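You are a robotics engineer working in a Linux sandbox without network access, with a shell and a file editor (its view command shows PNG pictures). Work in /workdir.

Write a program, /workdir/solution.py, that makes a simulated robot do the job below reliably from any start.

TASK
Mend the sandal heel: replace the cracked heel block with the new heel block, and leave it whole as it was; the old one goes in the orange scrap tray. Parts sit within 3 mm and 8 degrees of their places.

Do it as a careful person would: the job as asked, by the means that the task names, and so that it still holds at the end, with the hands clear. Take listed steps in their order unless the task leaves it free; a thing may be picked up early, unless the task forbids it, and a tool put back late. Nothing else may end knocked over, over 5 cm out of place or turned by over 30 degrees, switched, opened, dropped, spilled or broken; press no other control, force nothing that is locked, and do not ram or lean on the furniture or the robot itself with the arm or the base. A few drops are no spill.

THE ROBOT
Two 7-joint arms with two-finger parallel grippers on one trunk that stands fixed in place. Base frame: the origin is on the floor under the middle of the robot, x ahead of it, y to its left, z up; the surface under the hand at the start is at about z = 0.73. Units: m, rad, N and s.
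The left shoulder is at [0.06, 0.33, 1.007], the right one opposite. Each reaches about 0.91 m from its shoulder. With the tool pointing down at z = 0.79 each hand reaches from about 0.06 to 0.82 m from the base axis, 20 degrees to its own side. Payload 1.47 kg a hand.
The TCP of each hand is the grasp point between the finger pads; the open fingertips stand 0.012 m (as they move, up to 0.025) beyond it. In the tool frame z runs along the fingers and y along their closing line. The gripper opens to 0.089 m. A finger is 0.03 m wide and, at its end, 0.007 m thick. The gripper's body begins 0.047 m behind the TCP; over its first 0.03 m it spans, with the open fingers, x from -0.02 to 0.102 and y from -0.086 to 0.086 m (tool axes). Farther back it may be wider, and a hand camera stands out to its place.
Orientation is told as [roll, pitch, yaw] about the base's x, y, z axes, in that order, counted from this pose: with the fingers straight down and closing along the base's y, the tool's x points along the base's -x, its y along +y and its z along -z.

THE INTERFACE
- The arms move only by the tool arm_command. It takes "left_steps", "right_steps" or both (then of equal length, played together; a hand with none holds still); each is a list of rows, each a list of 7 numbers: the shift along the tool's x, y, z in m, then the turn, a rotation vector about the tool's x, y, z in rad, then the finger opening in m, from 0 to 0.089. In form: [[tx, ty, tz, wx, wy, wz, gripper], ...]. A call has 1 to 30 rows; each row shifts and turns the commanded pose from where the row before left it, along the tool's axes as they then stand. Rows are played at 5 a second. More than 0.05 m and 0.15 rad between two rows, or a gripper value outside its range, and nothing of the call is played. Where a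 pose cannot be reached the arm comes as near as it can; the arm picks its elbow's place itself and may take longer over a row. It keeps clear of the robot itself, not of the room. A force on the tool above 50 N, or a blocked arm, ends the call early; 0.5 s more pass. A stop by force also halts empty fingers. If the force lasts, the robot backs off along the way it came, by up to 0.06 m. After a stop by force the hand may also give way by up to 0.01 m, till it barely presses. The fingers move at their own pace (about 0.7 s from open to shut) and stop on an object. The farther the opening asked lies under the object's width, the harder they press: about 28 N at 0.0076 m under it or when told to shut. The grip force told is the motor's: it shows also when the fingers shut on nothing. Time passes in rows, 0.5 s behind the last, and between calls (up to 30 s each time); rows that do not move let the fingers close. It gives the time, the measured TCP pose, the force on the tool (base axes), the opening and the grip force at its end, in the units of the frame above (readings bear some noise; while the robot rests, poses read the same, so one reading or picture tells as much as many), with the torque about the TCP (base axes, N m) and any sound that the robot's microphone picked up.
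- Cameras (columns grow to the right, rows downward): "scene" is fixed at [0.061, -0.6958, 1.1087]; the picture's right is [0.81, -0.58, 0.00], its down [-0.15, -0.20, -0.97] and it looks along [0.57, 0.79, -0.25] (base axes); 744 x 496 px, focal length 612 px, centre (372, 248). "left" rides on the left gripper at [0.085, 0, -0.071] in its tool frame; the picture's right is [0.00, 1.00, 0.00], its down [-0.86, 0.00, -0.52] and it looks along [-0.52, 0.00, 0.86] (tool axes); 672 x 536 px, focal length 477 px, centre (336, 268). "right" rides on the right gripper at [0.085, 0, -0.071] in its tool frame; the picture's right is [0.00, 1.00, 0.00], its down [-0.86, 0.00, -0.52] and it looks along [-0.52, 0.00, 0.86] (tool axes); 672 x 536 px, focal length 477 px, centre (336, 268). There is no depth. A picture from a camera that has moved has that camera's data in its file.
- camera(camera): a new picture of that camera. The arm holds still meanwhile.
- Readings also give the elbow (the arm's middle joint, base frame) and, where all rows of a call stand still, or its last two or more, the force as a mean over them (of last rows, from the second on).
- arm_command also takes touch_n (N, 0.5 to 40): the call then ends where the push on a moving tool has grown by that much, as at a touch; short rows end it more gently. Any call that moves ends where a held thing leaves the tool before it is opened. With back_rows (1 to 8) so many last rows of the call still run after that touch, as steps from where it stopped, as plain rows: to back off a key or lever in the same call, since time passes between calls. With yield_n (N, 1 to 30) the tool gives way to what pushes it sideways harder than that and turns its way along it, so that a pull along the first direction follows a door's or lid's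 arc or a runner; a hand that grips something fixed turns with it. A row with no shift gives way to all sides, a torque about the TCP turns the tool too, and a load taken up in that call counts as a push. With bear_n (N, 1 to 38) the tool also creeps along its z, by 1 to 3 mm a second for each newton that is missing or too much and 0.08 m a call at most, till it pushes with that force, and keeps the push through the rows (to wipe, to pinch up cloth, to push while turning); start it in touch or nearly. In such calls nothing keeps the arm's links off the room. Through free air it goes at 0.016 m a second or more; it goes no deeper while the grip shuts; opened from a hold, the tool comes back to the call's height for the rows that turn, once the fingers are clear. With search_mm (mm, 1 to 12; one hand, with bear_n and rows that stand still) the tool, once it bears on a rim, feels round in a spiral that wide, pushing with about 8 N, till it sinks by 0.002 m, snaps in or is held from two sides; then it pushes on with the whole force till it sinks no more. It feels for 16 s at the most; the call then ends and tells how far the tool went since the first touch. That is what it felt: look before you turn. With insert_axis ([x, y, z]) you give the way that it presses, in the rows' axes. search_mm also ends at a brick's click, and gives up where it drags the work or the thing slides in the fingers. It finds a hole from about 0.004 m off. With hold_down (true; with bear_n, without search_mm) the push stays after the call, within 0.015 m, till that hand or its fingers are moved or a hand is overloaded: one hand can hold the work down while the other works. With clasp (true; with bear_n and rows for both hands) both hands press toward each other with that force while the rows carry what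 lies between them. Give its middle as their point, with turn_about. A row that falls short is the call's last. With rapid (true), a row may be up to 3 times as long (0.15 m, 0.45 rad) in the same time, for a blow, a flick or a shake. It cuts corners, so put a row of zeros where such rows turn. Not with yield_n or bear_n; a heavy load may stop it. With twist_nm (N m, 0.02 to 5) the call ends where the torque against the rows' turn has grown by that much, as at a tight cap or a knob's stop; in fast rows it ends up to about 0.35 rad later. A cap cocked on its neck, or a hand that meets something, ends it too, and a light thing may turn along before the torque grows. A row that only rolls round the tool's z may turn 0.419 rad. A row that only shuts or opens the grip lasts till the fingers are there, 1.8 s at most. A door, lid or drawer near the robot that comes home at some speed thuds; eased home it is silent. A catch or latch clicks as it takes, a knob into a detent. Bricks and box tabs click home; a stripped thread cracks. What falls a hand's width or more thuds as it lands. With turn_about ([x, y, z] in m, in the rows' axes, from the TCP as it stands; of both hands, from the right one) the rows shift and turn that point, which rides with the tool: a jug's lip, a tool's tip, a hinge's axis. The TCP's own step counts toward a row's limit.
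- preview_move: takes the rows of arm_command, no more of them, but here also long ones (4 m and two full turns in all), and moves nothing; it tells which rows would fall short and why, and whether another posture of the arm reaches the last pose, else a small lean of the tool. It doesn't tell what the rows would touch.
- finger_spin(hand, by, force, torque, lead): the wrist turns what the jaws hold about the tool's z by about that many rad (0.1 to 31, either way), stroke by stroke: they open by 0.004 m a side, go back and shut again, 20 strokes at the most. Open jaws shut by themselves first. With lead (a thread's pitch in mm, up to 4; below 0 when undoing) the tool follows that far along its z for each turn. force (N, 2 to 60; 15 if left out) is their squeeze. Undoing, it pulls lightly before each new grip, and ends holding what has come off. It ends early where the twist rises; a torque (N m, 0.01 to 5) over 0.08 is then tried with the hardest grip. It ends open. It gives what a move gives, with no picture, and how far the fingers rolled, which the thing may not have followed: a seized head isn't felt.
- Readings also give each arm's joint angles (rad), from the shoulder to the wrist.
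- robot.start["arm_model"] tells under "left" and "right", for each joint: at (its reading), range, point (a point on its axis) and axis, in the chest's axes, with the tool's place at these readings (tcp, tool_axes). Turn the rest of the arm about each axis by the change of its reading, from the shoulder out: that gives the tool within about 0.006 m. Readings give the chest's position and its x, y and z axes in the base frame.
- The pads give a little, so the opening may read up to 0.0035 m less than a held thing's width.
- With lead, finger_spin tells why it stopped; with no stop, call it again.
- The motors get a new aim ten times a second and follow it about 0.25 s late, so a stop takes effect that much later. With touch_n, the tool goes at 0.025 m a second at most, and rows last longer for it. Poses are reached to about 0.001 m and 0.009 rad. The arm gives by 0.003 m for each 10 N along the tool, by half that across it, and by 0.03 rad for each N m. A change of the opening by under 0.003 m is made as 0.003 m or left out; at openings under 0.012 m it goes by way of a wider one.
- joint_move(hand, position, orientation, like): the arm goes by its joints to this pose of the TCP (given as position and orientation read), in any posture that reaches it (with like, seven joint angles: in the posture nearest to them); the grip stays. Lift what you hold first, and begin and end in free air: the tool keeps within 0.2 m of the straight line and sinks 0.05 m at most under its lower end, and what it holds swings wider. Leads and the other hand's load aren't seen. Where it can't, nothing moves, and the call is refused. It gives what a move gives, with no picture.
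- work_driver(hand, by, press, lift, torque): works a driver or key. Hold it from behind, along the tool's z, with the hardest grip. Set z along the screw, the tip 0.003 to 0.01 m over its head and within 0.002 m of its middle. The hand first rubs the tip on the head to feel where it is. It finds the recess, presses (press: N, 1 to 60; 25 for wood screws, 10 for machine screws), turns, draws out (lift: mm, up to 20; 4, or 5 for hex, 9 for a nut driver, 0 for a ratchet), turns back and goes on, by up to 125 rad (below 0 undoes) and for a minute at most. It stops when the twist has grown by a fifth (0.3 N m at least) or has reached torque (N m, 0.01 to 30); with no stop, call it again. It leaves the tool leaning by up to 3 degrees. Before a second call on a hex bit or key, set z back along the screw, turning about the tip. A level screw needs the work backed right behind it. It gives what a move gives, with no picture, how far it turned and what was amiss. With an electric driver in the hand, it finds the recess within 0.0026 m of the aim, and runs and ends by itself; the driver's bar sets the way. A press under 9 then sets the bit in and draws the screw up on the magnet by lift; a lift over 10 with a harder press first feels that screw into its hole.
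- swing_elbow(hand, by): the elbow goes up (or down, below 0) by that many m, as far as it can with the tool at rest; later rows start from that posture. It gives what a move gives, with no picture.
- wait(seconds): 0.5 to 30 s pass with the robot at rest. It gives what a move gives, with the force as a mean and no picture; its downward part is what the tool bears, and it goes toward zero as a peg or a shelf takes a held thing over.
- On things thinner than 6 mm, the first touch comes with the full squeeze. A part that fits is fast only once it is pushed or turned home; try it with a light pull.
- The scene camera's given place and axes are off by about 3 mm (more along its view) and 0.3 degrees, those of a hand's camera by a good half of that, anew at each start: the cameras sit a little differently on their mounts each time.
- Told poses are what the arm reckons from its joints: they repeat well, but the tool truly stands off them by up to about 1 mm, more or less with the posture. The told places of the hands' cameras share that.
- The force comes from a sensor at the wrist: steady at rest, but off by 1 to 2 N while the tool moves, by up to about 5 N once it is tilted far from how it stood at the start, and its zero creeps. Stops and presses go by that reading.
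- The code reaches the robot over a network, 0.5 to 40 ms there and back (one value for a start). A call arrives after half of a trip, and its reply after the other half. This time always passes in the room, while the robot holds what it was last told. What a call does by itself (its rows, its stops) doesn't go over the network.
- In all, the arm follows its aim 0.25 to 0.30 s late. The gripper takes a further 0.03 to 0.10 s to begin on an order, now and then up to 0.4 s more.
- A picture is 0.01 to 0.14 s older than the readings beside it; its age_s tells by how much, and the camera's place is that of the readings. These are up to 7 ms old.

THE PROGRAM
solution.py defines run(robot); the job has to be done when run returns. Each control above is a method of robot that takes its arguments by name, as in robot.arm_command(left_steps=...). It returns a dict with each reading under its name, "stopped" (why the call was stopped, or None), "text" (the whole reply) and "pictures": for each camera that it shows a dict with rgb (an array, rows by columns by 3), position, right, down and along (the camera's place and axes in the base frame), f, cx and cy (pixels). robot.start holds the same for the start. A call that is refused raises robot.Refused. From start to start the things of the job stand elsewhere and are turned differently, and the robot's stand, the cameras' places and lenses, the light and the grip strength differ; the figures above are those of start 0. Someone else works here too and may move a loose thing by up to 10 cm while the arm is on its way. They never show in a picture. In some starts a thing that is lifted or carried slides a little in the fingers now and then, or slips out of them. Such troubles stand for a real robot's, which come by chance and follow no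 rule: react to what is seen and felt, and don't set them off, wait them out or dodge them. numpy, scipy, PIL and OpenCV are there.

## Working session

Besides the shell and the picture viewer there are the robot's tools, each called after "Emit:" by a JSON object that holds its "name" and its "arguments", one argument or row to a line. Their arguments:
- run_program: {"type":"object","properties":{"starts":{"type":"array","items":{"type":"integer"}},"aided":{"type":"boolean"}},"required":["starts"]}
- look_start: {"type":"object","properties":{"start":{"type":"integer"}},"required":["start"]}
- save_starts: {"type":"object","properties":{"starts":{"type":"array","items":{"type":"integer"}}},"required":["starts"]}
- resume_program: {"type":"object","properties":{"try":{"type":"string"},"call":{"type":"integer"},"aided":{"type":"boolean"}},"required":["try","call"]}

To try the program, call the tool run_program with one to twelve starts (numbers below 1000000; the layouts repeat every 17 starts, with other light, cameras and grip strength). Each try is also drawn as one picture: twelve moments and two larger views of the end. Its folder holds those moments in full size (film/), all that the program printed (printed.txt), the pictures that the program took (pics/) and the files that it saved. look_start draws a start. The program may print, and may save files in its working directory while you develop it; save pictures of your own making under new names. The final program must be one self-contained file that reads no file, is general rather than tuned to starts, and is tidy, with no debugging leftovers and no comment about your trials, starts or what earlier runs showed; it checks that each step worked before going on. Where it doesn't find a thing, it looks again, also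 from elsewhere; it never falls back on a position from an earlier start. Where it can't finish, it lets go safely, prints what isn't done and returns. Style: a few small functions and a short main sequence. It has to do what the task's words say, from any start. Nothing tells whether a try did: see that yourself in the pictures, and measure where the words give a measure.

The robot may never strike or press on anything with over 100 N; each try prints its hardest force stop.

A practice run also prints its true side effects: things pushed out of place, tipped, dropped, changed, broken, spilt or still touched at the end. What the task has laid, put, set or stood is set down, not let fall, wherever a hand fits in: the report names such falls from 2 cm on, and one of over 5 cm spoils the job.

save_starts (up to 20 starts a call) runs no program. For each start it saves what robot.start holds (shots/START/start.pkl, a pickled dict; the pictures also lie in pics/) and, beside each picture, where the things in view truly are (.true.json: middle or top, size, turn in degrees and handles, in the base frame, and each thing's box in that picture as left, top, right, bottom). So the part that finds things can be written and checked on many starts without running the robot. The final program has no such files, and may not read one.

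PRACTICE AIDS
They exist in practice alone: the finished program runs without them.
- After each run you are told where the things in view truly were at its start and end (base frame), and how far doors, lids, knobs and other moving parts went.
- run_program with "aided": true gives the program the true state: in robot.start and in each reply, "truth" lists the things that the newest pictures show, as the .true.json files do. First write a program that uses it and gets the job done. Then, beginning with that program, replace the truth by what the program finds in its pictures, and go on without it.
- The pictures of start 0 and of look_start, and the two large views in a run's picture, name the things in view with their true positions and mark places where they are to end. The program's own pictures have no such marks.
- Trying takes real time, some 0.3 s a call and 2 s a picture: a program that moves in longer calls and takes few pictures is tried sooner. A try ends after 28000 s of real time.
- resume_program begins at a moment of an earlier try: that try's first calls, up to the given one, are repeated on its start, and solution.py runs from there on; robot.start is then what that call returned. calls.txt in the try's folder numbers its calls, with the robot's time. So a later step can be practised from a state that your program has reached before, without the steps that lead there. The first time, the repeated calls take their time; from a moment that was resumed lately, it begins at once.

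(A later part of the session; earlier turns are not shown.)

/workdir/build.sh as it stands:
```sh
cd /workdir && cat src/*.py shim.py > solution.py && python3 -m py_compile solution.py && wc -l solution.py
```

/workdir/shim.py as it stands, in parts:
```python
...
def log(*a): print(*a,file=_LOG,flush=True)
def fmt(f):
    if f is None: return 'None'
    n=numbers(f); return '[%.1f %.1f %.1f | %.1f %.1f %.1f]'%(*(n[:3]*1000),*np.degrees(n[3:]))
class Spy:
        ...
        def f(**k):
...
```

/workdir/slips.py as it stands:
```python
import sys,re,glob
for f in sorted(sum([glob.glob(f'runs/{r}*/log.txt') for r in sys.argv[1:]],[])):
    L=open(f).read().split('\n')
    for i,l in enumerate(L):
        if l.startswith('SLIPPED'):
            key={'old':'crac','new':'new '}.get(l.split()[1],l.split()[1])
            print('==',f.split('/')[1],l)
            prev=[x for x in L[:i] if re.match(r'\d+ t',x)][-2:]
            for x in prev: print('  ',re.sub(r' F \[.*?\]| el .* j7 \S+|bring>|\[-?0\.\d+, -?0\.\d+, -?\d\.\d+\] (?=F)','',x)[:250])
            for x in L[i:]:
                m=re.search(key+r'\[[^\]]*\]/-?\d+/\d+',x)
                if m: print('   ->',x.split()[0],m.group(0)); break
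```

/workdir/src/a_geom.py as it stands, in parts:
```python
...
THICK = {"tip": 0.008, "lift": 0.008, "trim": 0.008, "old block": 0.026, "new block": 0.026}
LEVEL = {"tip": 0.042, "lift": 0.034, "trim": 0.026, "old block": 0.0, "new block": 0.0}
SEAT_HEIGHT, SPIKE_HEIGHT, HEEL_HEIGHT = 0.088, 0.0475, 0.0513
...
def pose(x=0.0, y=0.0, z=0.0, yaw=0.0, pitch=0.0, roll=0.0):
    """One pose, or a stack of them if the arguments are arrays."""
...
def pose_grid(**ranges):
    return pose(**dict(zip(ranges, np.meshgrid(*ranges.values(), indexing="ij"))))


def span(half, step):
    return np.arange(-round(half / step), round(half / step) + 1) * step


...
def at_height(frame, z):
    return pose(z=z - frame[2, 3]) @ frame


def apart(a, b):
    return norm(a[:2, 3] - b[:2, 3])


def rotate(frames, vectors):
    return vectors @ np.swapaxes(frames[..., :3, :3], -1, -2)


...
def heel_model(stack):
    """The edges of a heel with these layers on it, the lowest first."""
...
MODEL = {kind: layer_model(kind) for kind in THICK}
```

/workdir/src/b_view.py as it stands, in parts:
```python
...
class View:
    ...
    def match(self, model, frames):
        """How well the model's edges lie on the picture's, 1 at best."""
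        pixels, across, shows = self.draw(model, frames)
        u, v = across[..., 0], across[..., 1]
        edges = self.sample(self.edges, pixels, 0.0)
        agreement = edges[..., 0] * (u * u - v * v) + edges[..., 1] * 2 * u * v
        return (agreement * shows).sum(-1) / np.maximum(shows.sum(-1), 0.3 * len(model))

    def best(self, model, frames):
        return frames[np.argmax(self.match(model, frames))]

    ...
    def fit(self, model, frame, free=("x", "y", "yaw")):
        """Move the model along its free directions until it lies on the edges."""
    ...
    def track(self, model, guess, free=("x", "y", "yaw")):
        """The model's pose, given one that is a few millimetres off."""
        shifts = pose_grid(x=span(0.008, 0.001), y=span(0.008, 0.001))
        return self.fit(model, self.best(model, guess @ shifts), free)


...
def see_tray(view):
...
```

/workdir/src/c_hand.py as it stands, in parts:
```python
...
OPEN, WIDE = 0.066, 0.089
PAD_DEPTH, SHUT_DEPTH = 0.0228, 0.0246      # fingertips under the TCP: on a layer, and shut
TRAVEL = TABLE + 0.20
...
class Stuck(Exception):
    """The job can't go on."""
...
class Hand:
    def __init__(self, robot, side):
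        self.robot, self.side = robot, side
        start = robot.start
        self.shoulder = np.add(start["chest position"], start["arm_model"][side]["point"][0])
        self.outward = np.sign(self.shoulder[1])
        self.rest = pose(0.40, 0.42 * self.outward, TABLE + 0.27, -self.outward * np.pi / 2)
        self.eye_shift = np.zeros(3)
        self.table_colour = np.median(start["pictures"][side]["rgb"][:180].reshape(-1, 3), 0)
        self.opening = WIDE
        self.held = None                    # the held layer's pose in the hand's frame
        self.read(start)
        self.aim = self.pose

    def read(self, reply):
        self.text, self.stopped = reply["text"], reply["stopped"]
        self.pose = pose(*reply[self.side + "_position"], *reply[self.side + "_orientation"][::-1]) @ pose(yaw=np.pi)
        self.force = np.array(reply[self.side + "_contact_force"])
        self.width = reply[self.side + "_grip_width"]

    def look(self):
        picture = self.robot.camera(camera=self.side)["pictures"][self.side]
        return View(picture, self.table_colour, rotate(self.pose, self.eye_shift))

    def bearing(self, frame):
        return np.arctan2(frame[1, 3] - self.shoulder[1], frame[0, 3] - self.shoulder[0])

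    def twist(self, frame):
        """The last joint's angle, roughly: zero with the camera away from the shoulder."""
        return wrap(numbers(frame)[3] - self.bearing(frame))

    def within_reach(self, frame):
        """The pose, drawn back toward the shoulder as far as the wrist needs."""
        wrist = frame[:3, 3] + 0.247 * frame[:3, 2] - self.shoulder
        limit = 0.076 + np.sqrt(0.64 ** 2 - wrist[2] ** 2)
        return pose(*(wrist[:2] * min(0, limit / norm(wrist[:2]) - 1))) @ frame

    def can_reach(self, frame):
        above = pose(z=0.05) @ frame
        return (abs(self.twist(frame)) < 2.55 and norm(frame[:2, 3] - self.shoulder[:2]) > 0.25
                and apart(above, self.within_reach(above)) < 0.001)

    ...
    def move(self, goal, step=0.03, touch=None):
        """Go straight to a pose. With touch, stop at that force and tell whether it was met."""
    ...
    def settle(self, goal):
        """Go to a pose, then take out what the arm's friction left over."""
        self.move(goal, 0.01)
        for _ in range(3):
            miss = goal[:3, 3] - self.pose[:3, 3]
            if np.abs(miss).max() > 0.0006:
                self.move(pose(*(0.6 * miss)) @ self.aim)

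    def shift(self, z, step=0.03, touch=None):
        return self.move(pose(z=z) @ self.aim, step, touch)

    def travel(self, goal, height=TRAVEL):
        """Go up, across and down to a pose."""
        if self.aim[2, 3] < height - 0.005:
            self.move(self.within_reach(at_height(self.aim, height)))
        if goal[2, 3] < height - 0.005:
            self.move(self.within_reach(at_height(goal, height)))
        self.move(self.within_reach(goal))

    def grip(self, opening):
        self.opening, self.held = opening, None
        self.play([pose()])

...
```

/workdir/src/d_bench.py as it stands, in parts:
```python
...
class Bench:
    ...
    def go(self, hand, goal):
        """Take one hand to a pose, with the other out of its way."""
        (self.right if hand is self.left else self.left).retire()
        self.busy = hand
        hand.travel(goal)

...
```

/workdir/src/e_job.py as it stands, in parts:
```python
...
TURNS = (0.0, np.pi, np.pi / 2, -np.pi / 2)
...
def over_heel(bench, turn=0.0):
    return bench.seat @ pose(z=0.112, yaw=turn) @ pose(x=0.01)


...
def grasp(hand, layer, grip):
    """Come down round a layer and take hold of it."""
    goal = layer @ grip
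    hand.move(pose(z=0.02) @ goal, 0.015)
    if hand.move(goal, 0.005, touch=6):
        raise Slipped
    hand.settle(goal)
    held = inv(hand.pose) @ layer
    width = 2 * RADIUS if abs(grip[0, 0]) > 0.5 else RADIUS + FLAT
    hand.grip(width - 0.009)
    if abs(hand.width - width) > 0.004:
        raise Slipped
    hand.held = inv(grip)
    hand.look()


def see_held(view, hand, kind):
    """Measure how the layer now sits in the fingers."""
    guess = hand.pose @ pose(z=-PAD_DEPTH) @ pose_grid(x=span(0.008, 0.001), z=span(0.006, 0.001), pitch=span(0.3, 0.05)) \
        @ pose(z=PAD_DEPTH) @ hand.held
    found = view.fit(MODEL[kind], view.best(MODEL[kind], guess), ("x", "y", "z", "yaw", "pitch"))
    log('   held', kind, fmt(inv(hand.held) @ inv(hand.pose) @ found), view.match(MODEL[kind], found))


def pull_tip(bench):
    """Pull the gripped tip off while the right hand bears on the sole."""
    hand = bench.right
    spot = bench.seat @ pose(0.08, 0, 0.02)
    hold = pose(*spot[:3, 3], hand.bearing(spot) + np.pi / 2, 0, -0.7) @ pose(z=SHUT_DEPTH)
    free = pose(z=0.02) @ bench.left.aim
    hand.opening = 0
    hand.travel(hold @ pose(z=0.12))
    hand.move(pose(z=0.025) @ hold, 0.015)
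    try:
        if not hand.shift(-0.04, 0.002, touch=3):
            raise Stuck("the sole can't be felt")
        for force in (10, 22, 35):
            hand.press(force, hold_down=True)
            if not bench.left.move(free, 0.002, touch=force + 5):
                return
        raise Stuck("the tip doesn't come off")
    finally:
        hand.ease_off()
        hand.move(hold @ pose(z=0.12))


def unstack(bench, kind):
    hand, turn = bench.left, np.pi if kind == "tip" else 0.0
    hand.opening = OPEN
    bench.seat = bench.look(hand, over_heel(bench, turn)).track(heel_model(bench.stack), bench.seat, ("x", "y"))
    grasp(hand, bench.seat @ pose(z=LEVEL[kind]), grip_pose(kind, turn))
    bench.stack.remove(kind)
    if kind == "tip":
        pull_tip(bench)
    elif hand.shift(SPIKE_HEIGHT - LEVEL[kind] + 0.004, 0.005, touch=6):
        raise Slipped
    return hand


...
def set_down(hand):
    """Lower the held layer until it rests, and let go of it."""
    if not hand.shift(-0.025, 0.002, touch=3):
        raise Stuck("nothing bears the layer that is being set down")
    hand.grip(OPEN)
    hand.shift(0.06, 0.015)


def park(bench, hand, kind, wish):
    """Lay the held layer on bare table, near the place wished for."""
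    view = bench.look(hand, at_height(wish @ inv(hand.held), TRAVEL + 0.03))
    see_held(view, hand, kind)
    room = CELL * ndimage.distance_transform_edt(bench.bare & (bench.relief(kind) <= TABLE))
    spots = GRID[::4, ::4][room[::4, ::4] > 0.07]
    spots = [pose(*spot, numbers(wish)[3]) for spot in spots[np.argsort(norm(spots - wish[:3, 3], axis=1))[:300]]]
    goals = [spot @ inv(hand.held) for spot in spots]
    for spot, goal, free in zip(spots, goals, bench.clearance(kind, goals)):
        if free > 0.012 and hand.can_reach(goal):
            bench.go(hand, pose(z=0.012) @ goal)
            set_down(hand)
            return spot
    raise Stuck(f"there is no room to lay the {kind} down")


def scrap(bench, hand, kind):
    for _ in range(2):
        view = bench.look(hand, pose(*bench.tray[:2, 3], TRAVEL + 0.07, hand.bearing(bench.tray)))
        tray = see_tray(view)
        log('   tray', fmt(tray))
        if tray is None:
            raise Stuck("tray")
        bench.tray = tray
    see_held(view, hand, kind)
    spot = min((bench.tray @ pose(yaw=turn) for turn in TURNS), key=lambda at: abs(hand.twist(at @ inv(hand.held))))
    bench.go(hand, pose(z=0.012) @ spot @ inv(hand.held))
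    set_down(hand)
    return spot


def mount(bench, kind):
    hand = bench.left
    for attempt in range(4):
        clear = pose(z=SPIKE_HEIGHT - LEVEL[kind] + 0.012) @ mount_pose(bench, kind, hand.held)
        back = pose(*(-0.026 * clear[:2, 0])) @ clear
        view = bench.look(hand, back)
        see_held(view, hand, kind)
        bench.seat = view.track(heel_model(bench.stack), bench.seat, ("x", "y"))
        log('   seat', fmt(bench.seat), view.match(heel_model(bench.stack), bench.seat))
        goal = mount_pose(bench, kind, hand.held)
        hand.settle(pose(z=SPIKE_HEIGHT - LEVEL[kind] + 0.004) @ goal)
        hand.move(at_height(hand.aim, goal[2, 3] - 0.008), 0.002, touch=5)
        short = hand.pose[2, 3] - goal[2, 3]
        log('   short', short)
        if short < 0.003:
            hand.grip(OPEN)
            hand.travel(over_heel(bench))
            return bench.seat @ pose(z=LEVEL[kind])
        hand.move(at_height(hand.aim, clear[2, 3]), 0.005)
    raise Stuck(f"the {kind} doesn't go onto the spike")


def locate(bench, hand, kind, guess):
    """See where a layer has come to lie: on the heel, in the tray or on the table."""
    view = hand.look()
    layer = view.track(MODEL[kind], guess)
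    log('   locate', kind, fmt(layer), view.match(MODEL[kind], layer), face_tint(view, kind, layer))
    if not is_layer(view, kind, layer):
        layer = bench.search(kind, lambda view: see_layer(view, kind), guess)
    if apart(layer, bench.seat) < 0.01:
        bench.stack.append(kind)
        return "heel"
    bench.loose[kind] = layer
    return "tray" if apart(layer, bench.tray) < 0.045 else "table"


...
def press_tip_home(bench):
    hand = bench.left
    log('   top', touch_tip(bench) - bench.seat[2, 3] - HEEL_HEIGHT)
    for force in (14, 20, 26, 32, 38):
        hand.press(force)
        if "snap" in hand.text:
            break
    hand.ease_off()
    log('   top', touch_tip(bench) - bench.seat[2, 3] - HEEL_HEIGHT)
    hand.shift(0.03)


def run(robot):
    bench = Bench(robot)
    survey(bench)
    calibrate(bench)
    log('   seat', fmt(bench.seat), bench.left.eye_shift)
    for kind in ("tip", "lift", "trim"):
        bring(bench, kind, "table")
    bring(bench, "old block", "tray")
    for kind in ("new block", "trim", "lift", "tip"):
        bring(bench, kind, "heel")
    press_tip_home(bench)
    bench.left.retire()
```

```bash
cd /workdir && sed -i 's/LEVEL = {"tip": 0.042,/LEVEL = {"tip": 0.0423,/' src/a_geom.py && python3 - <<'EOF'
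import re
def cut(s,a,b,new):
    i=s.index(a); j=s.index(b,i); return s[:i]+new+s[j:]
c=open('src/c_hand.py').read()
c=c.replace('''        self.read(start)
        self.aim''','''        self.heard = ""
        self.read(start)
        self.aim''')
c=c.replace('''        self.text, self.stopped = reply["text"], reply["stopped"]
''','''        self.stopped = reply["stopped"]
        self.heard += reply["text"].partition("heard:")[2].partition("\\n")[0]
''').replace('''        self.force = np.array(reply[self.side + "_contact_force"])
''','')
c=c.replace('''                and apart(above, self.within_reach(above)) < 0.001)''','''                and self.outward * frame[1, 3] > -0.06 and apart(above, self.within_reach(above)) < 0.001)''')
c=cut(c,"    def travel(","    def grip(",'''    def travel(self, goal):
        """Go up, across and down to a pose. The elbow is put up, so that each pose has one posture."""
        if self.aim[2, 3] < TRAVEL - 0.005:
            self.move(self.within_reach(at_height(self.aim, TRAVEL)))
        self.move(self.within_reach(at_height(goal, max(TRAVEL, goal[2, 3]))), 0.04)
        self.read(self.robot.swing_elbow(hand=self.side, by=0.3))
        if goal[2, 3] < TRAVEL:
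            self.move(self.within_reach(goal))

''')
open('src/c_hand.py','w').write(c)

e=open('src/e_job.py').read()
e=e.replace('''    held = inv(hand.pose) @ layer
''','').replace('''    hand.held = inv(grip)
    hand.look()
''','''    hand.held = inv(grip)
''').replace("abs(hand.width - width) > 0.004","abs(hand.width - width) > 0.005")
e=cut(e,"def see_held(","def pull_tip(",'''def see_held(view, hand, kind):
    """Measure how the layer now sits in the fingers."""
    pads = hand.pose @ pose(z=-PAD_DEPTH)
    layer = pose(z=PAD_DEPTH) @ hand.held
    model = rotate(layer, MODEL[kind])
    model[:, 0] += layer[:3, 3]
    model[:, 0, 1] = model[:, 0, 1].clip(-hand.width / 2, hand.width / 2)
    slides = pose_grid(x=span(0.005, 0.0007), z=span(0.006, 0.0007) - 0.002, pitch=span(0.27, 0.03))
    found = view.fit(model, view.best(model, pads @ slides), ("x", "y", "z", "pitch"))
    log('   held', kind, fmt(inv(pads) @ found), view.match(model, found))
    if view.match(model, found) > 0.45:
        hand.held = inv(hand.pose) @ found @ layer


def see_seat(view, bench):
    """Measure anew where the heel stands. The bare spike is too thin to tell its distance."""
    model = heel_model(bench.stack)
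    seat = view.track(model, bench.seat, ("x", "y", "z") if bench.stack else ("x", "y"))
    log('   seat', len(bench.stack), fmt(seat), view.match(model, seat))
    if view.match(model, seat) > 0.45:
        bench.seat = seat


''')
e=e.replace('''    bench.seat = bench.look(hand, over_heel(bench, turn)).track(heel_model(bench.stack), bench.seat, ("x", "y"))
''','''    see_seat(bench.look(hand, over_heel(bench, turn)), bench)
''')
e=e.replace('''    view = bench.look(hand, at_height(wish @ inv(hand.held), TRAVEL + 0.03))
    see_held(view, hand, kind)
''','')
e=e.replace("bench.go(hand, pose(z=0.012) @ goal)","bench.go(hand, pose(z=0.015) @ goal)").replace("hand.shift(-0.025, 0.002, touch=3)","hand.shift(-0.028, 0.002, touch=3)")
e=cut(e,"def scrap(","def locate(",'''def scrap(bench, hand, kind):
    view = bench.look(hand, pose(*bench.tray[:2, 3], TRAVEL + 0.07, hand.bearing(bench.tray)))
    tray = see_tray(view)
    log('   tray', fmt(tray))
    if tray is None:
        raise Stuck("tray")
    bench.tray = tray
    spot = min((bench.tray @ pose(yaw=turn) for turn in TURNS), key=lambda at: abs(hand.twist(at @ inv(hand.held))))
    bench.go(hand, pose(z=0.015) @ spot @ inv(hand.held))
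    set_down(hand)
    return spot


def on_spike(bench, height):
    """The left hand's pose with its layer on the spike's line, that far above the seat."""
    return bench.seat @ pose(z=height) @ inv(bench.left.held)


def line_up(bench, kind):
    """See the held layer and the spike in one picture, and bring the one just over the other."""
    hand = bench.left
    clear = on_spike(bench, SPIKE_HEIGHT + 0.02)
    view = bench.look(hand, pose(*(-0.03 * clear[:2, 0])) @ clear)
    see_held(view, hand, kind)
    see_seat(view, bench)
    hand.move(at_height(hand.aim, on_spike(bench, SPIKE_HEIGHT + 0.015)[2, 3]))
    hand.settle(on_spike(bench, SPIKE_HEIGHT + 0.005))


def thread(bench, kind):
    """Lower the held layer down the spike; tells whether the spike went in."""
    hand = bench.left
    for force in (4, 7, 10):
        hand.move(at_height(hand.aim, on_spike(bench, LEVEL[kind] - 0.008)[2, 3]), 0.002, touch=force)
        height = (inv(bench.seat) @ hand.pose @ hand.held)[2, 3]
        log('   short', round(height - LEVEL[kind], 4))
        if height < LEVEL[kind] + 0.0032:
            break
        if height > SPIKE_HEIGHT - 0.005:
            bench.seat = pose(z=np.clip(height - SPIKE_HEIGHT, -0.002, 0.002)) @ bench.seat
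            return hand.shift(0.012, 0.003, touch=5)
        see_held(hand.look(), hand, kind)
        hand.move(on_spike(bench, height), 0.002)
    return True


def mount(bench, kind):
    for _ in range(5):
        line_up(bench, kind)
        if thread(bench, kind):
            bench.left.grip(OPEN)
            bench.left.travel(over_heel(bench))
            return bench.seat @ pose(z=LEVEL[kind])
    raise Stuck(f"the {kind} doesn't go onto the spike")


''')
e=e.replace('if "snap" in hand.text:','if "snap" in hand.heard:').replace("log('   seat', fmt(bench.seat), bench.left.eye_shift)","log('   calib', fmt(bench.seat), bench.left.eye_shift)")
open('src/e_job.py','w').write(e)
EOF
./build.sh; grep -A3 -m2 "   pick new" runs/010_start3/log.txt | grep "^   "; grep -h "   pick \|   locate " runs/01*/log.txt | python3 -c "
import sys,re,numpy as np
D={}
for l in sys.stdin:
    m=re.match(r'\s+\w+ ([a-z ]+) \[.*?\] (\S+) \[(.*)\]',l)
    if float(m[2])>0.6: D.setdefault(m[1],[]).append([float(m[2])]+list(map(float,m[3].split())))
for k,v in D.items():
    v=np.array(v); f=np.c_[v[:,0],v[:,1],v[:,1]-v[:,2],v[:,2]-v[:,3]]; print(k,len(v),f.min(0).round(2),np.median(f,0).round(2),f.max(0).round(2))
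"
```

```text
842 solution.py
   pick new block [395.9 127.6 730.0 | 169.4 -0.0 0.0] 0.8829245104146298 [ 0.2082 -0.01   -0.1525]
   pick new block [395.8 127.2 730.0 | 169.2 -0.0 0.0] 0.8802730344137748 [ 0.1893 -0.0425 -0.1769]
tip 16 [ 0.94 -1.14  0.07 -0.13] [ 0.96 -0.93  0.09 -0.12] [ 0.98 -0.66  0.09 -0.11]
lift 18 [ 0.83  0.14  0.02 -0.12] [ 0.9   0.24  0.07 -0.09] [ 0.95  0.4   0.09 -0.08]
trim 19 [ 0.87 -0.28  0.24  0.6 ] [ 0.95 -0.11  0.3   0.63] [0.96 0.36 0.31 0.67]
old block 23 [ 0.86 -0.35  0.18  0.03] [ 0.94 -0.14  0.2   0.05] [0.97 0.05 0.26 0.14]
new block 17 [ 0.75 -0.06  0.22  0.13] [0.9  0.15 0.29 0.22] [0.94 0.36 0.32 0.28]
```

Emit:
{"name": "run_program", "arguments": {
  "starts": [0,6,7,10,11,12,13,14,15,16],
  "aided": true
}}

```text
start 0: the program ran to its end; ended at 408 s after 309 calls; force stops 0; side effects: wj heel lift is still touched; picture: runs/011_start0/film.png
truly, at the start (base frame, m): new heel block middle [0.738, -0.175, 0.743], turned -158.0 degrees; heel trim middle [0.61, 0.082, 0.848], turned -90.0 degrees; heel lift middle [0.61, 0.082, 0.856], turned -90.0 degrees; heel tip middle [0.61, 0.082, 0.865], turned -90.0 degrees; cracked heel block middle [0.61, 0.082, 0.831], turned -90.0 degrees; orange scrap tray top [0.57, -0.245, 0.734], turned -90.0 degrees; lasted sandal middle [0.61, -0.008, 0.804], turned -90.0 degrees; scrap tray middle [0.57, -0.245, 0.745], turned -90.0 degrees; heeling cradle middle [0.61, -0.005, 0.777], turned -90.0 degrees; letter i slug middle [0.53, 0.305, 0.742], turned -90.0 degrees
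truly, at the end (base frame, m): new heel block middle [0.61, 0.083, 0.831], turned -90.0 degrees; heel trim middle [0.609, 0.083, 0.848], turned -90.0 degrees; heel lift middle [0.61, 0.081, 0.881], turned -90.0 degrees; heel tip middle [0.449, 0.161, 0.734], turned -90.0 degrees; cracked heel block middle [0.566, -0.249, 0.747], turned 0.0 degrees; orange scrap tray top [0.57, -0.245, 0.734], turned -90.0 degrees; lasted sandal middle [0.61, -0.007, 0.804], turned -90.0 degrees; heeling cradle middle [0.61, -0.005, 0.777], turned -90.0 degrees; heel leaflet middle [0.874, 0.157, 0.863], turned -93.0 degrees; thumb nut middle [0.655, 0.3, 0.738], turned 180.0 degrees; letter l slug middle [0.59, 0.305, 0.742], turned -90.0 degrees; letter i slug middle [0.53, 0.305, 0.742], turned -90.0 degrees; letter r slug middle [0.59, 0.355, 0.742], turned -90.0 degrees; thumb nut middle [0.655, 0.36, 0.738], turned 180.0 degrees; figure seven slug middle [0.53, 0.355, 0.742], turned -90.0 degrees; scrap tray middle [0.57, -0.245, 0.745], turned -90.0 degrees
FAILED Stuck("the lift doesn't go onto the spike")

start 6: the program ran to its end; ended at 357 s after 266 calls; force stops 0; side effects: none; picture: runs/011_start6/film.png
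truly, at the start (base frame, m): new heel block middle [0.603, 0.241, 0.743], turned -50.0 degrees; heel trim middle [0.61, 0.132, 0.848], turned -90.0 degrees; heel lift middle [0.61, 0.132, 0.856], turned -90.0 degrees; heel tip middle [0.61, 0.132, 0.865], turned -90.0 degrees; cracked heel block middle [0.61, 0.132, 0.831], turned -90.0 degrees; orange scrap tray top [0.57, -0.195, 0.734], turned -90.0 degrees; lasted sandal middle [0.61, 0.042, 0.804], turned -90.0 degrees; scrap tray middle [0.57, -0.195, 0.745], turned -90.0 degrees; letter i slug middle [0.53, 0.355, 0.742], turned -90.0 degrees; heeling cradle middle [0.61, 0.045, 0.777], turned -90.0 degrees; figure seven slug middle [0.53, 0.405, 0.742], turned -90.0 degrees; letter l slug middle [0.59, 0.355, 0.742], turned -90.0 degrees; letter r slug middle [0.59, 0.405, 0.742], turned -90.0 degrees; thumb nut middle [0.655, 0.35, 0.738], turned 180.0 degrees
truly, at the end (base frame, m): new heel block middle [0.611, 0.133, 0.831], turned -90.0 degrees; heel trim middle [0.611, 0.133, 0.848], turned -90.0 degrees; heel lift middle [0.61, 0.132, 0.856], turned -91.0 degrees; heel tip middle [0.611, 0.133, 0.865], turned -89.0 degrees; cracked heel block middle [0.57, -0.195, 0.747], turned 0.0 degrees; figure seven slug middle [0.53, 0.405, 0.742], turned -90.0 degrees; letter i slug middle [0.53, 0.355, 0.742], turned -90.0 degrees; keeper plate middle [0.525, 0.547, 0.734], turned -90.0 degrees; letter r slug middle [0.59, 0.405, 0.742], turned -90.0 degrees; letter l slug middle [0.59, 0.355, 0.742], turned -90.0 degrees; thumb nut middle [0.655, 0.41, 0.738], turned 180.0 degrees; type holder middle [0.671, 0.547, 0.753], turned -90.0 degrees; thumb nut middle [0.655, 0.35, 0.738], turned 180.0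 degrees; scrap tray middle [0.57, -0.195, 0.745], turned -90.0 degrees

start 7: the program ran to its end; ended at 340 s after 255 calls; force stops 0; side effects: wj heel lift is still touched; picture: runs/011_start7/film.png
truly, at the start (base frame, m): new heel block middle [0.587, 0.244, 0.743], turned 75.0 degrees; heel trim middle [0.61, 0.132, 0.848], turned -90.0 degrees; heel lift middle [0.61, 0.132, 0.856], turned -90.0 degrees; heel tip middle [0.61, 0.132, 0.865], turned -90.0 degrees; cracked heel block middle [0.61, 0.132, 0.831], turned -90.0 degrees; orange scrap tray top [0.57, -0.195, 0.734], turned -90.0 degrees; lasted sandal middle [0.61, 0.042, 0.804], turned -90.0 degrees; scrap tray middle [0.57, -0.195, 0.745], turned -90.0 degrees
truly, at the end (base frame, m): new heel block middle [0.61, 0.133, 0.831], turned -90.0 degrees; heel trim middle [0.61, 0.133, 0.848], turned -90.0 degrees; heel lift middle [0.609, 0.132, 0.88], turned -90.0 degrees; heel tip middle [0.45, 0.212, 0.734], turned -90.0 degrees; cracked heel block middle [0.569, -0.193, 0.747], turned 0.0 degrees; lasted sandal middle [0.61, 0.043, 0.804], turned -90.0 degrees; heeling cradle middle [0.61, 0.045, 0.777], turned -90.0 degrees; heel leaflet middle [0.839, 0.191, 0.863], turned -99.0 degrees; letter l slug middle [0.59, 0.355, 0.742], turned -90.0 degrees; thumb nut middle [0.655, 0.35, 0.738], turned 180.0 degrees; letter i slug middle [0.53, 0.355, 0.742], turned -90.0 degrees; letter r slug middle [0.59, 0.405, 0.742], turned -90.0 degrees; thumb nut middle [0.655, 0.41, 0.738], turned 180.0 degrees; figure seven slug middle [0.53, 0.405, 0.742], turned -90.0 degrees; scrap tray middle [0.57, -0.195, 0.745], turned -90.0 degrees
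FAILED Stuck("the lift doesn't go onto the spike")

start 10: the program ran to its end; ended at 383 s after 240 calls; force stops 0; side effects: none; picture: runs/011_start10/film.png
truly, at the start (base frame, m): new heel block middle [0.483, 0.226, 0.743], turned 138.0 degrees; heel trim middle [0.66, 0.082, 0.848], turned -90.0 degrees; heel lift middle [0.66, 0.082, 0.856], turned -90.0 degrees; heel tip middle [0.66, 0.082, 0.865], turned -90.0 degrees; cracked heel block middle [0.66, 0.082, 0.831], turned -90.0 degrees; orange scrap tray top [0.62, -0.245, 0.734], turned -90.0 degrees; letter i slug middle [0.58, 0.305, 0.742], turned -90.0 degrees; figure seven slug middle [0.58, 0.355, 0.742], turned -90.0 degrees; letter l slug middle [0.64, 0.305, 0.742], turned -90.0 degrees; letter r slug middle [0.64, 0.355, 0.742], turned -90.0 degrees
truly, at the end (base frame, m): new heel block middle [0.66, 0.083, 0.831], turned -90.0 degrees; heel trim middle [0.66, 0.083, 0.848], turned -90.0 degrees; heel lift middle [0.429, 0.142, 0.734], turned -90.0 degrees; heel tip middle [0.531, 0.142, 0.734], turned -90.0 degrees; cracked heel block middle [0.62, -0.247, 0.747], turned 0.0 degrees; orange scrap tray top [0.62, -0.245, 0.734], turned -90.0 degrees; figure seven slug middle [0.58, 0.355, 0.742], turned -90.0 degrees; keeper plate middle [0.575, 0.497, 0.734], turned -90.0 degrees; letter i slug middle [0.58, 0.305, 0.742], turned -90.0 degrees; scrap tray middle [0.62, -0.245, 0.745], turned -90.0 degrees; letter r slug middle [0.64, 0.355, 0.742], turned -90.0 degrees; letter l slug middle [0.64, 0.305, 0.742], turned -90.0 degrees; letter a slug middle [0.58, 0.64, 0.742], turned -90.0 degrees; type holder middle [0.721, 0.497, 0.753], turned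 -90.0 degrees; lasted sandal middle [0.66, -0.007, 0.804], turned -90.0 degrees; thumb nut middle [0.705, 0.36, 0.738], turned 180.0 degrees
FAILED Stuck('the trim is nowhere to be seen')

start 11: the program ran to its end; ended at 325 s after 238 calls; force stops 0; side effects: wj heel lift is still touched; picture: runs/011_start11/film.png
truly, at the start (base frame, m): new heel block middle [0.467, 0.077, 0.743], turned -134.0 degrees; heel trim middle [0.61, 0.132, 0.848], turned -90.0 degrees; heel lift middle [0.61, 0.132, 0.856], turned -90.0 degrees; heel tip middle [0.61, 0.132, 0.865], turned -90.0 degrees; cracked heel block middle [0.61, 0.132, 0.831], turned -90.0 degrees; orange scrap tray top [0.57, -0.195, 0.734], turned -90.0 degrees; lasted sandal middle [0.61, 0.042, 0.804], turned -90.0 degrees; scrap tray middle [0.57, -0.195, 0.745], turned -90.0 degrees
truly, at the end (base frame, m): new heel block middle [0.61, 0.133, 0.831], turned -90.0 degrees; heel trim middle [0.61, 0.133, 0.848], turned -90.0 degrees; heel lift middle [0.609, 0.131, 0.882], turned -90.0 degrees; heel tip middle [0.451, 0.212, 0.734], turned -90.0 degrees; cracked heel block middle [0.574, -0.196, 0.747], turned -90.0 degrees; lasted sandal middle [0.61, 0.043, 0.804], turned -90.0 degrees; heeling cradle middle [0.61, 0.045, 0.777], turned -90.0 degrees; heel leaflet middle [0.826, 0.194, 0.863], turned -93.0 degrees; letter l slug middle [0.59, 0.355, 0.742], turned -90.0 degrees; thumb nut middle [0.655, 0.35, 0.738], turned 180.0 degrees; letter i slug middle [0.53, 0.355, 0.742], turned -90.0 degrees; letter r slug middle [0.59, 0.405, 0.742], turned -90.0 degrees; thumb nut middle [0.655, 0.41, 0.738], turned 180.0 degrees; figure seven slug middle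 [0.53, 0.405, 0.742], turned -90.0 degrees; scrap tray middle [0.57, -0.195, 0.745], turned -90.0 degrees
FAILED Stuck("the lift doesn't go onto the spike")

start 12: the program ran to its end; ended at 370 s after 272 calls; force stops 0; side effects: none; picture: runs/011_start12/film.png
truly, at the start (base frame, m): new heel block middle [0.475, 0.173, 0.743], turned 63.0 degrees; heel trim middle [0.66, 0.183, 0.848], turned -90.0 degrees; heel lift middle [0.66, 0.183, 0.856], turned -90.0 degrees; heel tip middle [0.66, 0.183, 0.865], turned -90.0 degrees; cracked heel block middle [0.66, 0.182, 0.831], turned -90.0 degrees; orange scrap tray top [0.62, -0.145, 0.734], turned -90.0 degrees; scrap tray middle [0.62, -0.145, 0.745], turned -90.0 degrees; lasted sandal middle [0.66, 0.092, 0.804], turned -90.0 degrees; heeling cradle middle [0.66, 0.095, 0.777], turned -90.0 degrees; letter i slug middle [0.58, 0.405, 0.742], turned -90.0 degrees
truly, at the end (base frame, m): new heel block middle [0.66, 0.183, 0.831], turned -90.0 degrees; heel trim middle [0.66, 0.183, 0.848], turned -89.0 degrees; heel lift middle [0.661, 0.183, 0.856], turned -90.0 degrees; heel tip middle [0.661, 0.183, 0.865], turned -89.0 degrees; cracked heel block middle [0.62, -0.145, 0.747], turned 0.0 degrees; letter i slug middle [0.58, 0.405, 0.742], turned -90.0 degrees; figure seven slug middle [0.58, 0.455, 0.742], turned -90.0 degrees; letter l slug middle [0.64, 0.405, 0.742], turned -90.0 degrees; letter r slug middle [0.64, 0.455, 0.742], turned -90.0 degrees; keeper plate middle [0.575, 0.597, 0.734], turned -90.0 degrees; thumb nut middle [0.705, 0.4, 0.738], turned -180.0 degrees; thumb nut middle [0.705, 0.46, 0.738], turned -180.0 degrees; type holder middle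 [0.721, 0.597, 0.753], turned -90.0 degrees; scrap tray middle [0.62, -0.145, 0.745], turned -90.0 degrees

start 13: the program ran to its end; ended at 344 s after 270 calls; force stops 0; side effects: wj heel lift is still touched; picture: runs/011_start13/film.png
truly, at the start (base frame, m): new heel block middle [0.486, 0.186, 0.743], turned 141.0 degrees; heel trim middle [0.66, 0.182, 0.848], turned -90.0 degrees; heel lift middle [0.66, 0.182, 0.856], turned -90.0 degrees; heel tip middle [0.66, 0.182, 0.865], turned -90.0 degrees; cracked heel block middle [0.66, 0.182, 0.831], turned -90.0 degrees; orange scrap tray top [0.62, -0.145, 0.734], turned -90.0 degrees; lasted sandal middle [0.66, 0.092, 0.804], turned -90.0 degrees; letter i slug middle [0.58, 0.405, 0.742], turned -90.0 degrees; figure seven slug middle [0.58, 0.455, 0.742], turned -90.0 degrees; scrap tray middle [0.62, -0.145, 0.745], turned -90.0 degrees; letter l slug middle [0.64, 0.405, 0.742], turned -90.0 degrees
truly, at the end (base frame, m): new heel block middle [0.66, 0.183, 0.831], turned -90.0 degrees; heel trim middle [0.66, 0.183, 0.848], turned -90.0 degrees; heel lift middle [0.661, 0.183, 0.882], turned -90.0 degrees; heel tip middle [0.511, 0.293, 0.734], turned -90.0 degrees; cracked heel block middle [0.622, -0.148, 0.747], turned 0.0 degrees; orange scrap tray top [0.62, -0.145, 0.734], turned -90.0 degrees; lasted sandal middle [0.66, 0.093, 0.804], turned -90.0 degrees; heeling cradle middle [0.66, 0.095, 0.777], turned -90.0 degrees; letter l slug middle [0.64, 0.405, 0.742], turned -90.0 degrees; thumb nut middle [0.705, 0.4, 0.738], turned 180.0 degrees; letter i slug middle [0.58, 0.405, 0.742], turned -90.0 degrees; heel leaflet middle [0.924, 0.277,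 0.863], turned -86.0 degrees; letter r slug middle [0.64, 0.455, 0.742], turned -90.0 degrees; thumb nut middle [0.705, 0.46, 0.738], turned 180.0 degrees; figure seven slug middle [0.58, 0.455, 0.742], turned -90.0 degrees; scrap tray middle [0.62, -0.145, 0.745], turned -90.0 degrees
FAILED Stuck("the lift doesn't go onto the spike")

start 14: the program ran to its end; ended at 7 s after 4 calls; force stops 0; side effects: none; picture: runs/011_start14/film.png
truly, at the start (base frame, m): new heel block middle [0.497, 0.208, 0.743], turned -99.0 degrees; heel trim middle [0.61, 0.233, 0.848], turned -90.0 degrees; heel lift middle [0.61, 0.233, 0.856], turned -90.0 degrees; heel tip middle [0.61, 0.233, 0.865], turned -90.0 degrees; cracked heel block middle [0.61, 0.232, 0.831], turned -90.0 degrees; orange scrap tray top [0.57, -0.095, 0.734], turned -90.0 degrees; letter i slug middle [0.53, 0.455, 0.742], turned -90.0 degrees; letter l slug middle [0.59, 0.455, 0.742], turned -90.0 degrees; lasted sandal middle [0.61, 0.142, 0.804], turned -90.0 degrees; figure seven slug middle [0.53, 0.505, 0.742], turned -90.0 degrees; letter r slug middle [0.59, 0.505, 0.742], turned -90.0 degrees; thumb nut middle [0.655, 0.45, 0.738], turned -180.0 degrees; thumb nut middle [0.655, 0.51, 0.738], turned -180.0 degrees; scrap tray middle [0.57, -0.095, 0.745], turned -90.0 degrees; heeling cradle middle [0.61, 0.145, 0.777], turned -90.0 degrees; keeper plate middle [0.525, 0.647, 0.734], turned -90.0 degrees
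truly, at the end (base frame, m): new heel block middle [0.497, 0.208, 0.743], turned -99.0 degrees; heel trim middle [0.61, 0.233, 0.848], turned -90.0 degrees; heel lift middle [0.61, 0.233, 0.856], turned -90.0 degrees; heel tip middle [0.61, 0.233, 0.865], turned -90.0 degrees; cracked heel block middle [0.61, 0.232, 0.831], turned -90.0 degrees; lasted sandal middle [0.61, 0.142, 0.804], turned -90.0 degrees; letter i slug middle [0.53, 0.455, 0.742], turned -90.0 degrees; letter l slug middle [0.59, 0.455, 0.742], turned -90.0 degrees; heeling cradle middle [0.61, 0.145, 0.777], turned -90.0 degrees; figure seven slug middle [0.53, 0.505, 0.742], turned -90.0 degrees; thumb nut middle [0.655, 0.45, 0.738], turned -180.0 degrees; letter r slug middle [0.59, 0.505, 0.742], turned -90.0 degrees; thumb nut middle [0.655, 0.51, 0.738], turned -180.0 degrees; heel leaflet middle [0.88, 0.399, 0.863], turned -90.0 degrees
FAILED Stuck("the left hand can't get where it has to go")

start 15: the program ran to its end; ended at 364 s after 230 calls; force stops 0; side effects: none; picture: runs/011_start15/film.png
truly, at the start (base frame, m): new heel block middle [0.592, 0.219, 0.743], turned -90.0 degrees; heel trim middle [0.61, 0.132, 0.848], turned -90.0 degrees; heel lift middle [0.61, 0.132, 0.856], turned -90.0 degrees; heel tip middle [0.61, 0.132, 0.865], turned -90.0 degrees; cracked heel block middle [0.61, 0.132, 0.831], turned -90.0 degrees; orange scrap tray top [0.57, -0.195, 0.734], turned -90.0 degrees; lasted sandal middle [0.61, 0.042, 0.804], turned -90.0 degrees; letter i slug middle [0.53, 0.355, 0.742], turned -90.0 degrees; scrap tray middle [0.57, -0.195, 0.745], turned -90.0 degrees; figure seven slug middle [0.53, 0.405, 0.742], turned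 -90.0 degrees; heeling cradle middle [0.61, 0.045, 0.777], turned -90.0 degrees; letter l slug middle [0.59, 0.355, 0.742], turned -90.0 degrees; letter r slug middle [0.59, 0.405, 0.742], turned -90.0 degrees
truly, at the end (base frame, m): new heel block middle [0.61, 0.132, 0.831], turned -90.0 degrees; heel trim middle [0.609, 0.133, 0.848], turned -90.0 degrees; heel lift middle [0.449, 0.313, 0.734], turned -90.0 degrees; heel tip middle [0.45, 0.21, 0.734], turned -90.0 degrees; cracked heel block middle [0.568, -0.197, 0.747], turned 0.0 degrees; orange scrap tray top [0.57, -0.195, 0.734], turned -90.0 degrees; letter i slug middle [0.53, 0.355, 0.742], turned -90.0 degrees; scrap tray middle [0.57, -0.195, 0.745], turned -90.0 degrees; letter r slug middle [0.59, 0.405, 0.742], turned -90.0 degrees; letter l slug middle [0.59, 0.355, 0.742], turned -90.0 degrees; thumb nut middle [0.655, 0.41, 0.738], turned 180.0 degrees; thumb nut middle [0.655, 0.35, 0.738], turned 180.0 degrees; lasted sandal middle [0.61, 0.043, 0.804], turned -90.0 degrees; heeling cradle middle [0.61, 0.045, 0.777], turned -90.0 degrees
FAILED Stuck('the trim is nowhere to be seen')

start 16: the program ran to its end; ended at 353 s after 258 calls; force stops 0; side effects: wj heel lift is still touched; picture: runs/011_start16/film.png
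truly, at the start (base frame, m): new heel block middle [0.651, 0.316, 0.743], turned -62.0 degrees; heel trim middle [0.71, 0.182, 0.848], turned -90.0 degrees; heel lift middle [0.71, 0.182, 0.856], turned -90.0 degrees; heel tip middle [0.71, 0.182, 0.865], turned -90.0 degrees; cracked heel block middle [0.71, 0.182, 0.831], turned -90.0 degrees; orange scrap tray top [0.67, -0.145, 0.734], turned -90.0 degrees; lasted sandal middle [0.71, 0.092, 0.804], turned -90.0 degrees; letter i slug middle [0.63, 0.405, 0.742], turned -90.0 degrees; figure seven slug middle [0.63, 0.455, 0.742], turned -90.0 degrees
truly, at the end (base frame, m): new heel block middle [0.709, 0.183, 0.831], turned -90.0 degrees; heel trim middle [0.709, 0.183, 0.848], turned -90.0 degrees; heel lift middle [0.71, 0.183, 0.88], turned -90.0 degrees; heel tip middle [0.55, 0.26, 0.734], turned -89.0 degrees; cracked heel block middle [0.668, -0.143, 0.747], turned 0.0 degrees; lasted sandal middle [0.71, 0.093, 0.804], turned -90.0 degrees; heeling cradle middle [0.71, 0.095, 0.777], turned -90.0 degrees; thumb nut middle [0.755, 0.4, 0.738], turned 180.0 degrees; letter l slug middle [0.69, 0.405, 0.742], turned -90.0 degrees; letter i slug middle [0.63, 0.405, 0.742], turned -90.0 degrees; heel leaflet middle [0.97, 0.339, 0.863], turned -89.0 degrees; letter r slug middle [0.69, 0.455, 0.742], turned -90.0 degrees; thumb nut middle [0.755, 0.46, 0.738], turned 180.0 degrees; figure seven slug middle [0.63, 0.455, 0.742], turned -90.0 degrees; scrap tray middle [0.67, -0.145, 0.745], turned -90.0 degrees
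FAILED Stuck("the lift doesn't go onto the spike")
```

```bash
cd /workdir && for s in 0 6 7 10 11 12 13 15 16; do echo -n "s$s: "; grep -E "^   (held|short)" runs/011_start$s/log.txt | awk '/held/{printf " %s:",substr($2,1,3)} /short/{printf "%.1f",$2*1000}'; echo; done; python3 slips.py 011 | cut -c1-150; tail -n +1 runs/011_start14/log.txt | head -4 | cut -c1-330; grep -v "^  [ F][ i]" runs/011_start7/log.txt | tail -14 | sed 's/bring>//' | cut -c1-170; grep "locate trim" runs/011_start1[05]/log.txt | cut -c1-140
```

```text
s0:  new:-0.2 tri:21.1 tri:0.3 lif:11.3 lif:10.7 lif:10.5 lif:12.2 lif:10.3
s6:  new:-0.0 tri:0.4 lif:10.1 lif:11.3 lif:-1.2 tip:-0.2
s7:  new:-0.0 tri:0.2 lif:12.6 lif:11.8 lif:12.3 lif:12.1 lif:10.3
s10:  new:-0.2 tri:-0.1
s11:  new:0.1 tri:0.4 lif:12.0 lif:9.7 lif:11.0 lif:10.3 lif:12.3
s12:  new:0.2 tri:-0.1 lif:0.2 tip:2.1
s13:  new:0.1 tri:0.2 lif:12.0 lif:9.8 lif:11.7 lif:10.8 lif:11.1
s15:  new:-0.0 tri:-0.4
s16:  new:0.5 tri:1.1 lif:10.8 lif:12.1 lif:10.2 lif:10.4 lif:11.3
== 011_start0 SLIPPED new block
   163 t238 L mount>line_up>look>go>travel>move 4  [0.4627, -0.0403, 0.9291] F [-0.1, 0.2, -0.3] w 0.0519  
   164 t239 L mount>line_up>look>go>travel>move 30  [0.4756, -0.0335, 0.9296] F [-0.2, 0.3, -0.4] w 0.0432 STOP:stopped in row 4 (left hand): the held
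   -> 165 new [442,-51,744]/-11/3
== 011_start0 SLIPPED trim
   209 t301 L pick_up>grasp>settle>move 1  [0.4502, 0.0491, 0.7552] F [0.1, 0.7, -0.3] w 0.0655  
   210 t302 L pick_up>grasp>grip 1  [0.4502, 0.0491, 0.7552] F [0.1, 0.5, -0.1] w 0.0429  
   -> 211 trim[385,88,734]/-88/0
== 011_start12 SLIPPED old block
   96 t148 L park>go>travel>move 1  [0.6583, 0.1711, 0.9298] F [0.1, 0.4, -0.2] w 0.0519  
   97 t152 L park>go>travel>move 12  [0.4701, 0.0105, 0.9293] F [0.5, 0.1, -0.1] w 0.0412 STOP:stopped in row 12 (left hand): the held thing left the 
   -> 98 crac[506,33,743]/59/180
== 011_start12 SLIPPED new block
   144 t211 L mount>line_up>look>go>travel>move 4  [0.4784, 0.1836, 0.9306] F [0.0, 0.2, -0.1] w 0.0519  
   145 t212 L mount>line_up>look>go>travel>move 20  [0.5176, 0.1876, 0.9309] F [0.0, 0.2, 0.2] w 0.0428 STOP:stopped in row 5 (left hand): the held th
   -> 146 new [513,195,743]/93/1
== 011_start13 SLIPPED lift
   202 t275 L pick_up>grasp>settle>move 1  [0.4098, 0.2512, 0.7553] F [0.1, 0.3, -0.2] w 0.0665  
   203 t276 L pick_up>grasp>grip 1  [0.4098, 0.2512, 0.7553] F [0.2, 0.4, -0.2] w 0.0432  
   -> 204 lift[412,194,734]/-92/0
== 011_start16 SLIPPED trim
   166 t249 L pick_up>shift>move 4  [0.5512, 0.3492, 0.8046] F [-0.1, -0.2, 0.2] w 0.0521  
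   167 t250 L mount>line_up>look>go>travel>move 5  [0.5502, 0.35, 0.9051] F [0.1, 0.1, -0.2] w 0.0433 STOP:stopped in row 5 (left hand): the held thin
   -> 168 trim[553,323,734]/-153/0
== 011_start7 SLIPPED new block
   137 t201 L pick_up>grasp>grip 1  [0.5905, 0.2553, 0.7652] F [0.1, 0.0, 0.0] w 0.0518  
   138 t203 L pick_up>shift>move 4  [0.5909, 0.2554, 0.8152] F [-0.1, -0.1, 0.1] w 0.0432 STOP:stopped in row 4 (left hand): the held thing left the t
   -> 139 new [595,248,743]/71/0
1 t3 R tour>look>go>retire>travel>move 12  [0.3995, -0.4202, 0.9999] [0.005, 0.0, -1.571] F [0.0, 0.4, 0.0] w 0.0888 el 1.29 j7 -1.759  
2 t4 R survey>search>tour>look>go>retire>travel 0 {'hand': 'right', 'by': 0.3} [0.3997, -0.4197, 1.0] [0.005, -0.002, -1.567] F [0.0, 0.2, 0.0] w 0.0888 el 1.29 j7 -1.758  ['right hand out of reach, approached as far as the arm can: row 1']
3 t6 L search>tour>look>go>travel>move 30  [0.5037, 0.2995, 1.0442] [0.002, 0.0, -0.988] F [-0.1, 0.2, -0.1] w 0.0888 el 1.01 j7 -3.063  ['left hand out of reach, approached as far as the arm can: row 8 (row 8: joint 7 at its end (1 is at the shoulder); short by 0.009 m and 0.122 rad)']
4 t7 L search>tour>look>go>travel>move 4  [0.5034, 0.2992, 1.0438] [0.004, 0.002, -0.988] F [-0.1, 0.0, 0.1] w 0.0888 el 1.01 j7 -3.061  ['left hand out of reach, approached as far as the arm can: row 1 (row 1: joint 7 at its end (1 is at the shoulder); short by 0.01 m and 0.14 rad)']
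248 t332 L mount>line_up>look>go>travel>move 1  [0.6094, 0.1506, 0.9293] [0.002, 0.028, 1.56] F [0.1, -0.2, -0.4] w 0.0506 el 1.26 j7 -1.213  
249 t333 L mount>line_up>look>go>travel 0 {'hand': 'left', 'by': 0.3} [0.6094, 0.1502, 0.9293] [0.002, 0.028, 1.56] F [0.0, -0.4, -0.3] w 0.0506 el 1.26 j7 -1.213  ['left
250 t334 L mount>line_up>look>go>travel>move 1  [0.6093, 0.1499, 0.9106] [0.002, 0.028, 1.559] F [0.2, -0.4, -0.3] w 0.0499 el 1.25 j7 -1.21  
251 PIC left mount>line_up>look>look new [609,133,831]/-90/0 trim[609,133,848]/-90/0 lift[610,162,887]/-90/5 tip[450,212,734]/-90/0 crac[569,-193,747]/0/0 last[610,43,804
   held lift [1.1 0.1 0.8 | -0.0 -4.4 0.0] 0.8038037591649859
   seat 2 [609.1 130.4 818.9 | -90.2 -0.0 0.0] 0.8289124972855935
252 t335 L mount>line_up>move 1  [0.6094, 0.1499, 0.9075] [0.004, 0.028, 1.56] F [0.0, -0.2, -0.1] w 0.0499 el 1.25 j7 -1.208  
253 t336 L mount>line_up>settle>move 4  [0.6084, 0.1182, 0.8982] [-0.005, -0.054, 1.562] F [0.5, 0.0, -0.1] w 0.0499 el 1.24 j7 -1.082  
254 t338 L mount>thread>move 14 {'touch_n': 4} [0.6089, 0.119, 0.8898] [-0.002, -0.054, 1.562] F [0.2, -0.1, -0.5] w 0.0499 el 1.24 j7 -1.08 STOP:stopped in row 8 (left h
   short 0.0103
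255 t340 L mount>thread>shift>move 5 {'touch_n': 5} [0.6086, 0.1184, 0.9022] [-0.004, -0.054, 1.562] F [0.3, 0.0, -0.4] w 0.0499 el 1.24 j7 -1.084  
Traceback (most recent call last):
<run_path>.Stuck: the lift doesn't go onto the spike

runs/011_start10/log.txt:   locate trim [500.4 50.2 730.0 | -90.1 -0.0 0.0] 0.9662147124909539 [ 0.0388 -0.2519 -0.9116]
runs/011_start10/log.txt:   locate trim [660.2 81.1 843.9 | -89.9 -0.0 0.0] 0.8846594267605049 [ 0.3574  0.1604 -0.3235]
runs/011_start15/log.txt:   locate trim [449.7 110.3 730.0 | -90.3 -0.0 0.0] 0.958655055644213 [-0.0168 -0.3085 -0.9385]
runs/011_start15/log.txt:   locate trim [609.7 130.6 844.5 | -90.4 -0.0 0.0] 0.8923323819910312 [ 0.2637  0.0823 -0.4264]
```

```bash
cd /workdir && grep -n "pick lift" -A14 runs/011_start7/log.txt | grep -E "line_up|thread" | cut -c1-130 | tail -5; grep -E "thread>move|pick lift" runs/011_start7/log.txt | cut -c1-60; sed -n '215,222p' runs/011_start7/calls.txt | cut -c1-120; grep -E "unstack>shift" runs/011_start7/log.txt | cut -c1-200
```

```text
241-210 t292 L bring>mount>line_up>look>go>travel 0 {'hand': 'left', 'by': 0.3} [0.6082, 0.1512, 0.9292] [0.002, 0.005, 1.564] F [
242-211 t292 L mount>line_up>look>go>travel>move 1  [0.608, 0.1505, 0.9093] [0.002, 0.005, 1.564] F [-0.1, 0.1, -0.1] w 0.0506 el 
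243-212 PIC left bring>mount>line_up>look>look new [609,133,831]/-90/0 trim[609,133,848]/-90/0 lift[608,163,888]/-90/0 tip[450,212
246-213 t293 L bring>mount>line_up>move 1  [0.6078, 0.1508, 0.9066] [0.004, 0.005, 1.564] F [0.1, 0.0, -0.2] w 0.0506 el 1.25 j7 -
247-214 t295 L bring>mount>line_up>settle>move 4  [0.6077, 0.119, 0.897] [0.002, 0.024, 1.559] F [-0.2, 0.2, -0.4] w 0.0506 el 1.2
164 t243 L bring>mount>thread>move 30 {'touch_n': 4} [0.6088
192 t272 L bring>mount>thread>move 18 {'touch_n': 4} [0.609,
   pick lift [421.0 119.9 730.0 | -90.2 -0.0 0.0] 0.95029038
215 t296 L bring>mount>thread>move 14 {'touch_n': 4} [0.6082
224 t307 L bring>mount>thread>move 14 {'touch_n': 4} [0.6086
235 t318 L bring>mount>thread>move 14 {'touch_n': 4} [0.6083
245 t329 L bring>mount>thread>move 14 {'touch_n': 4} [0.609,
254 t338 L bring>mount>thread>move 14 {'touch_n': 4} [0.6089
215 296.4 s arm_command
216 298.0 s arm_command
217 298.9 s arm_command
218 300.4 s arm_command
219 301.3 s swing_elbow
220 302.8 s arm_command
221 302.8 s camera
222 303.9 s arm_command
54 t90 L bring>unstack>shift>move 4 {'touch_n': 6} [0.6089, 0.1207, 0.895] [-0.002, 0.002, 1.566] F [0.3, 0.3, -0.5] w 0.0506 el 1.25 j7 -1.279  
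72 t113 L bring>unstack>shift>move 6 {'touch_n': 6} [0.6087, 0.121, 0.8942] [-0.002, 0.002, 1.566] F [-0.1, 0.4, -0.4] w 0.0518 el 1.25 j7 -1.279  
93 t141 L bring>unstack>shift>move 11 {'touch_n': 6} [0.609, 0.1212, 0.9042] [-0.002, 0.002, 1.566] F [-0.1, 0.3, -0.5] w 0.0518 el 1.25 j7 -1.264  
```

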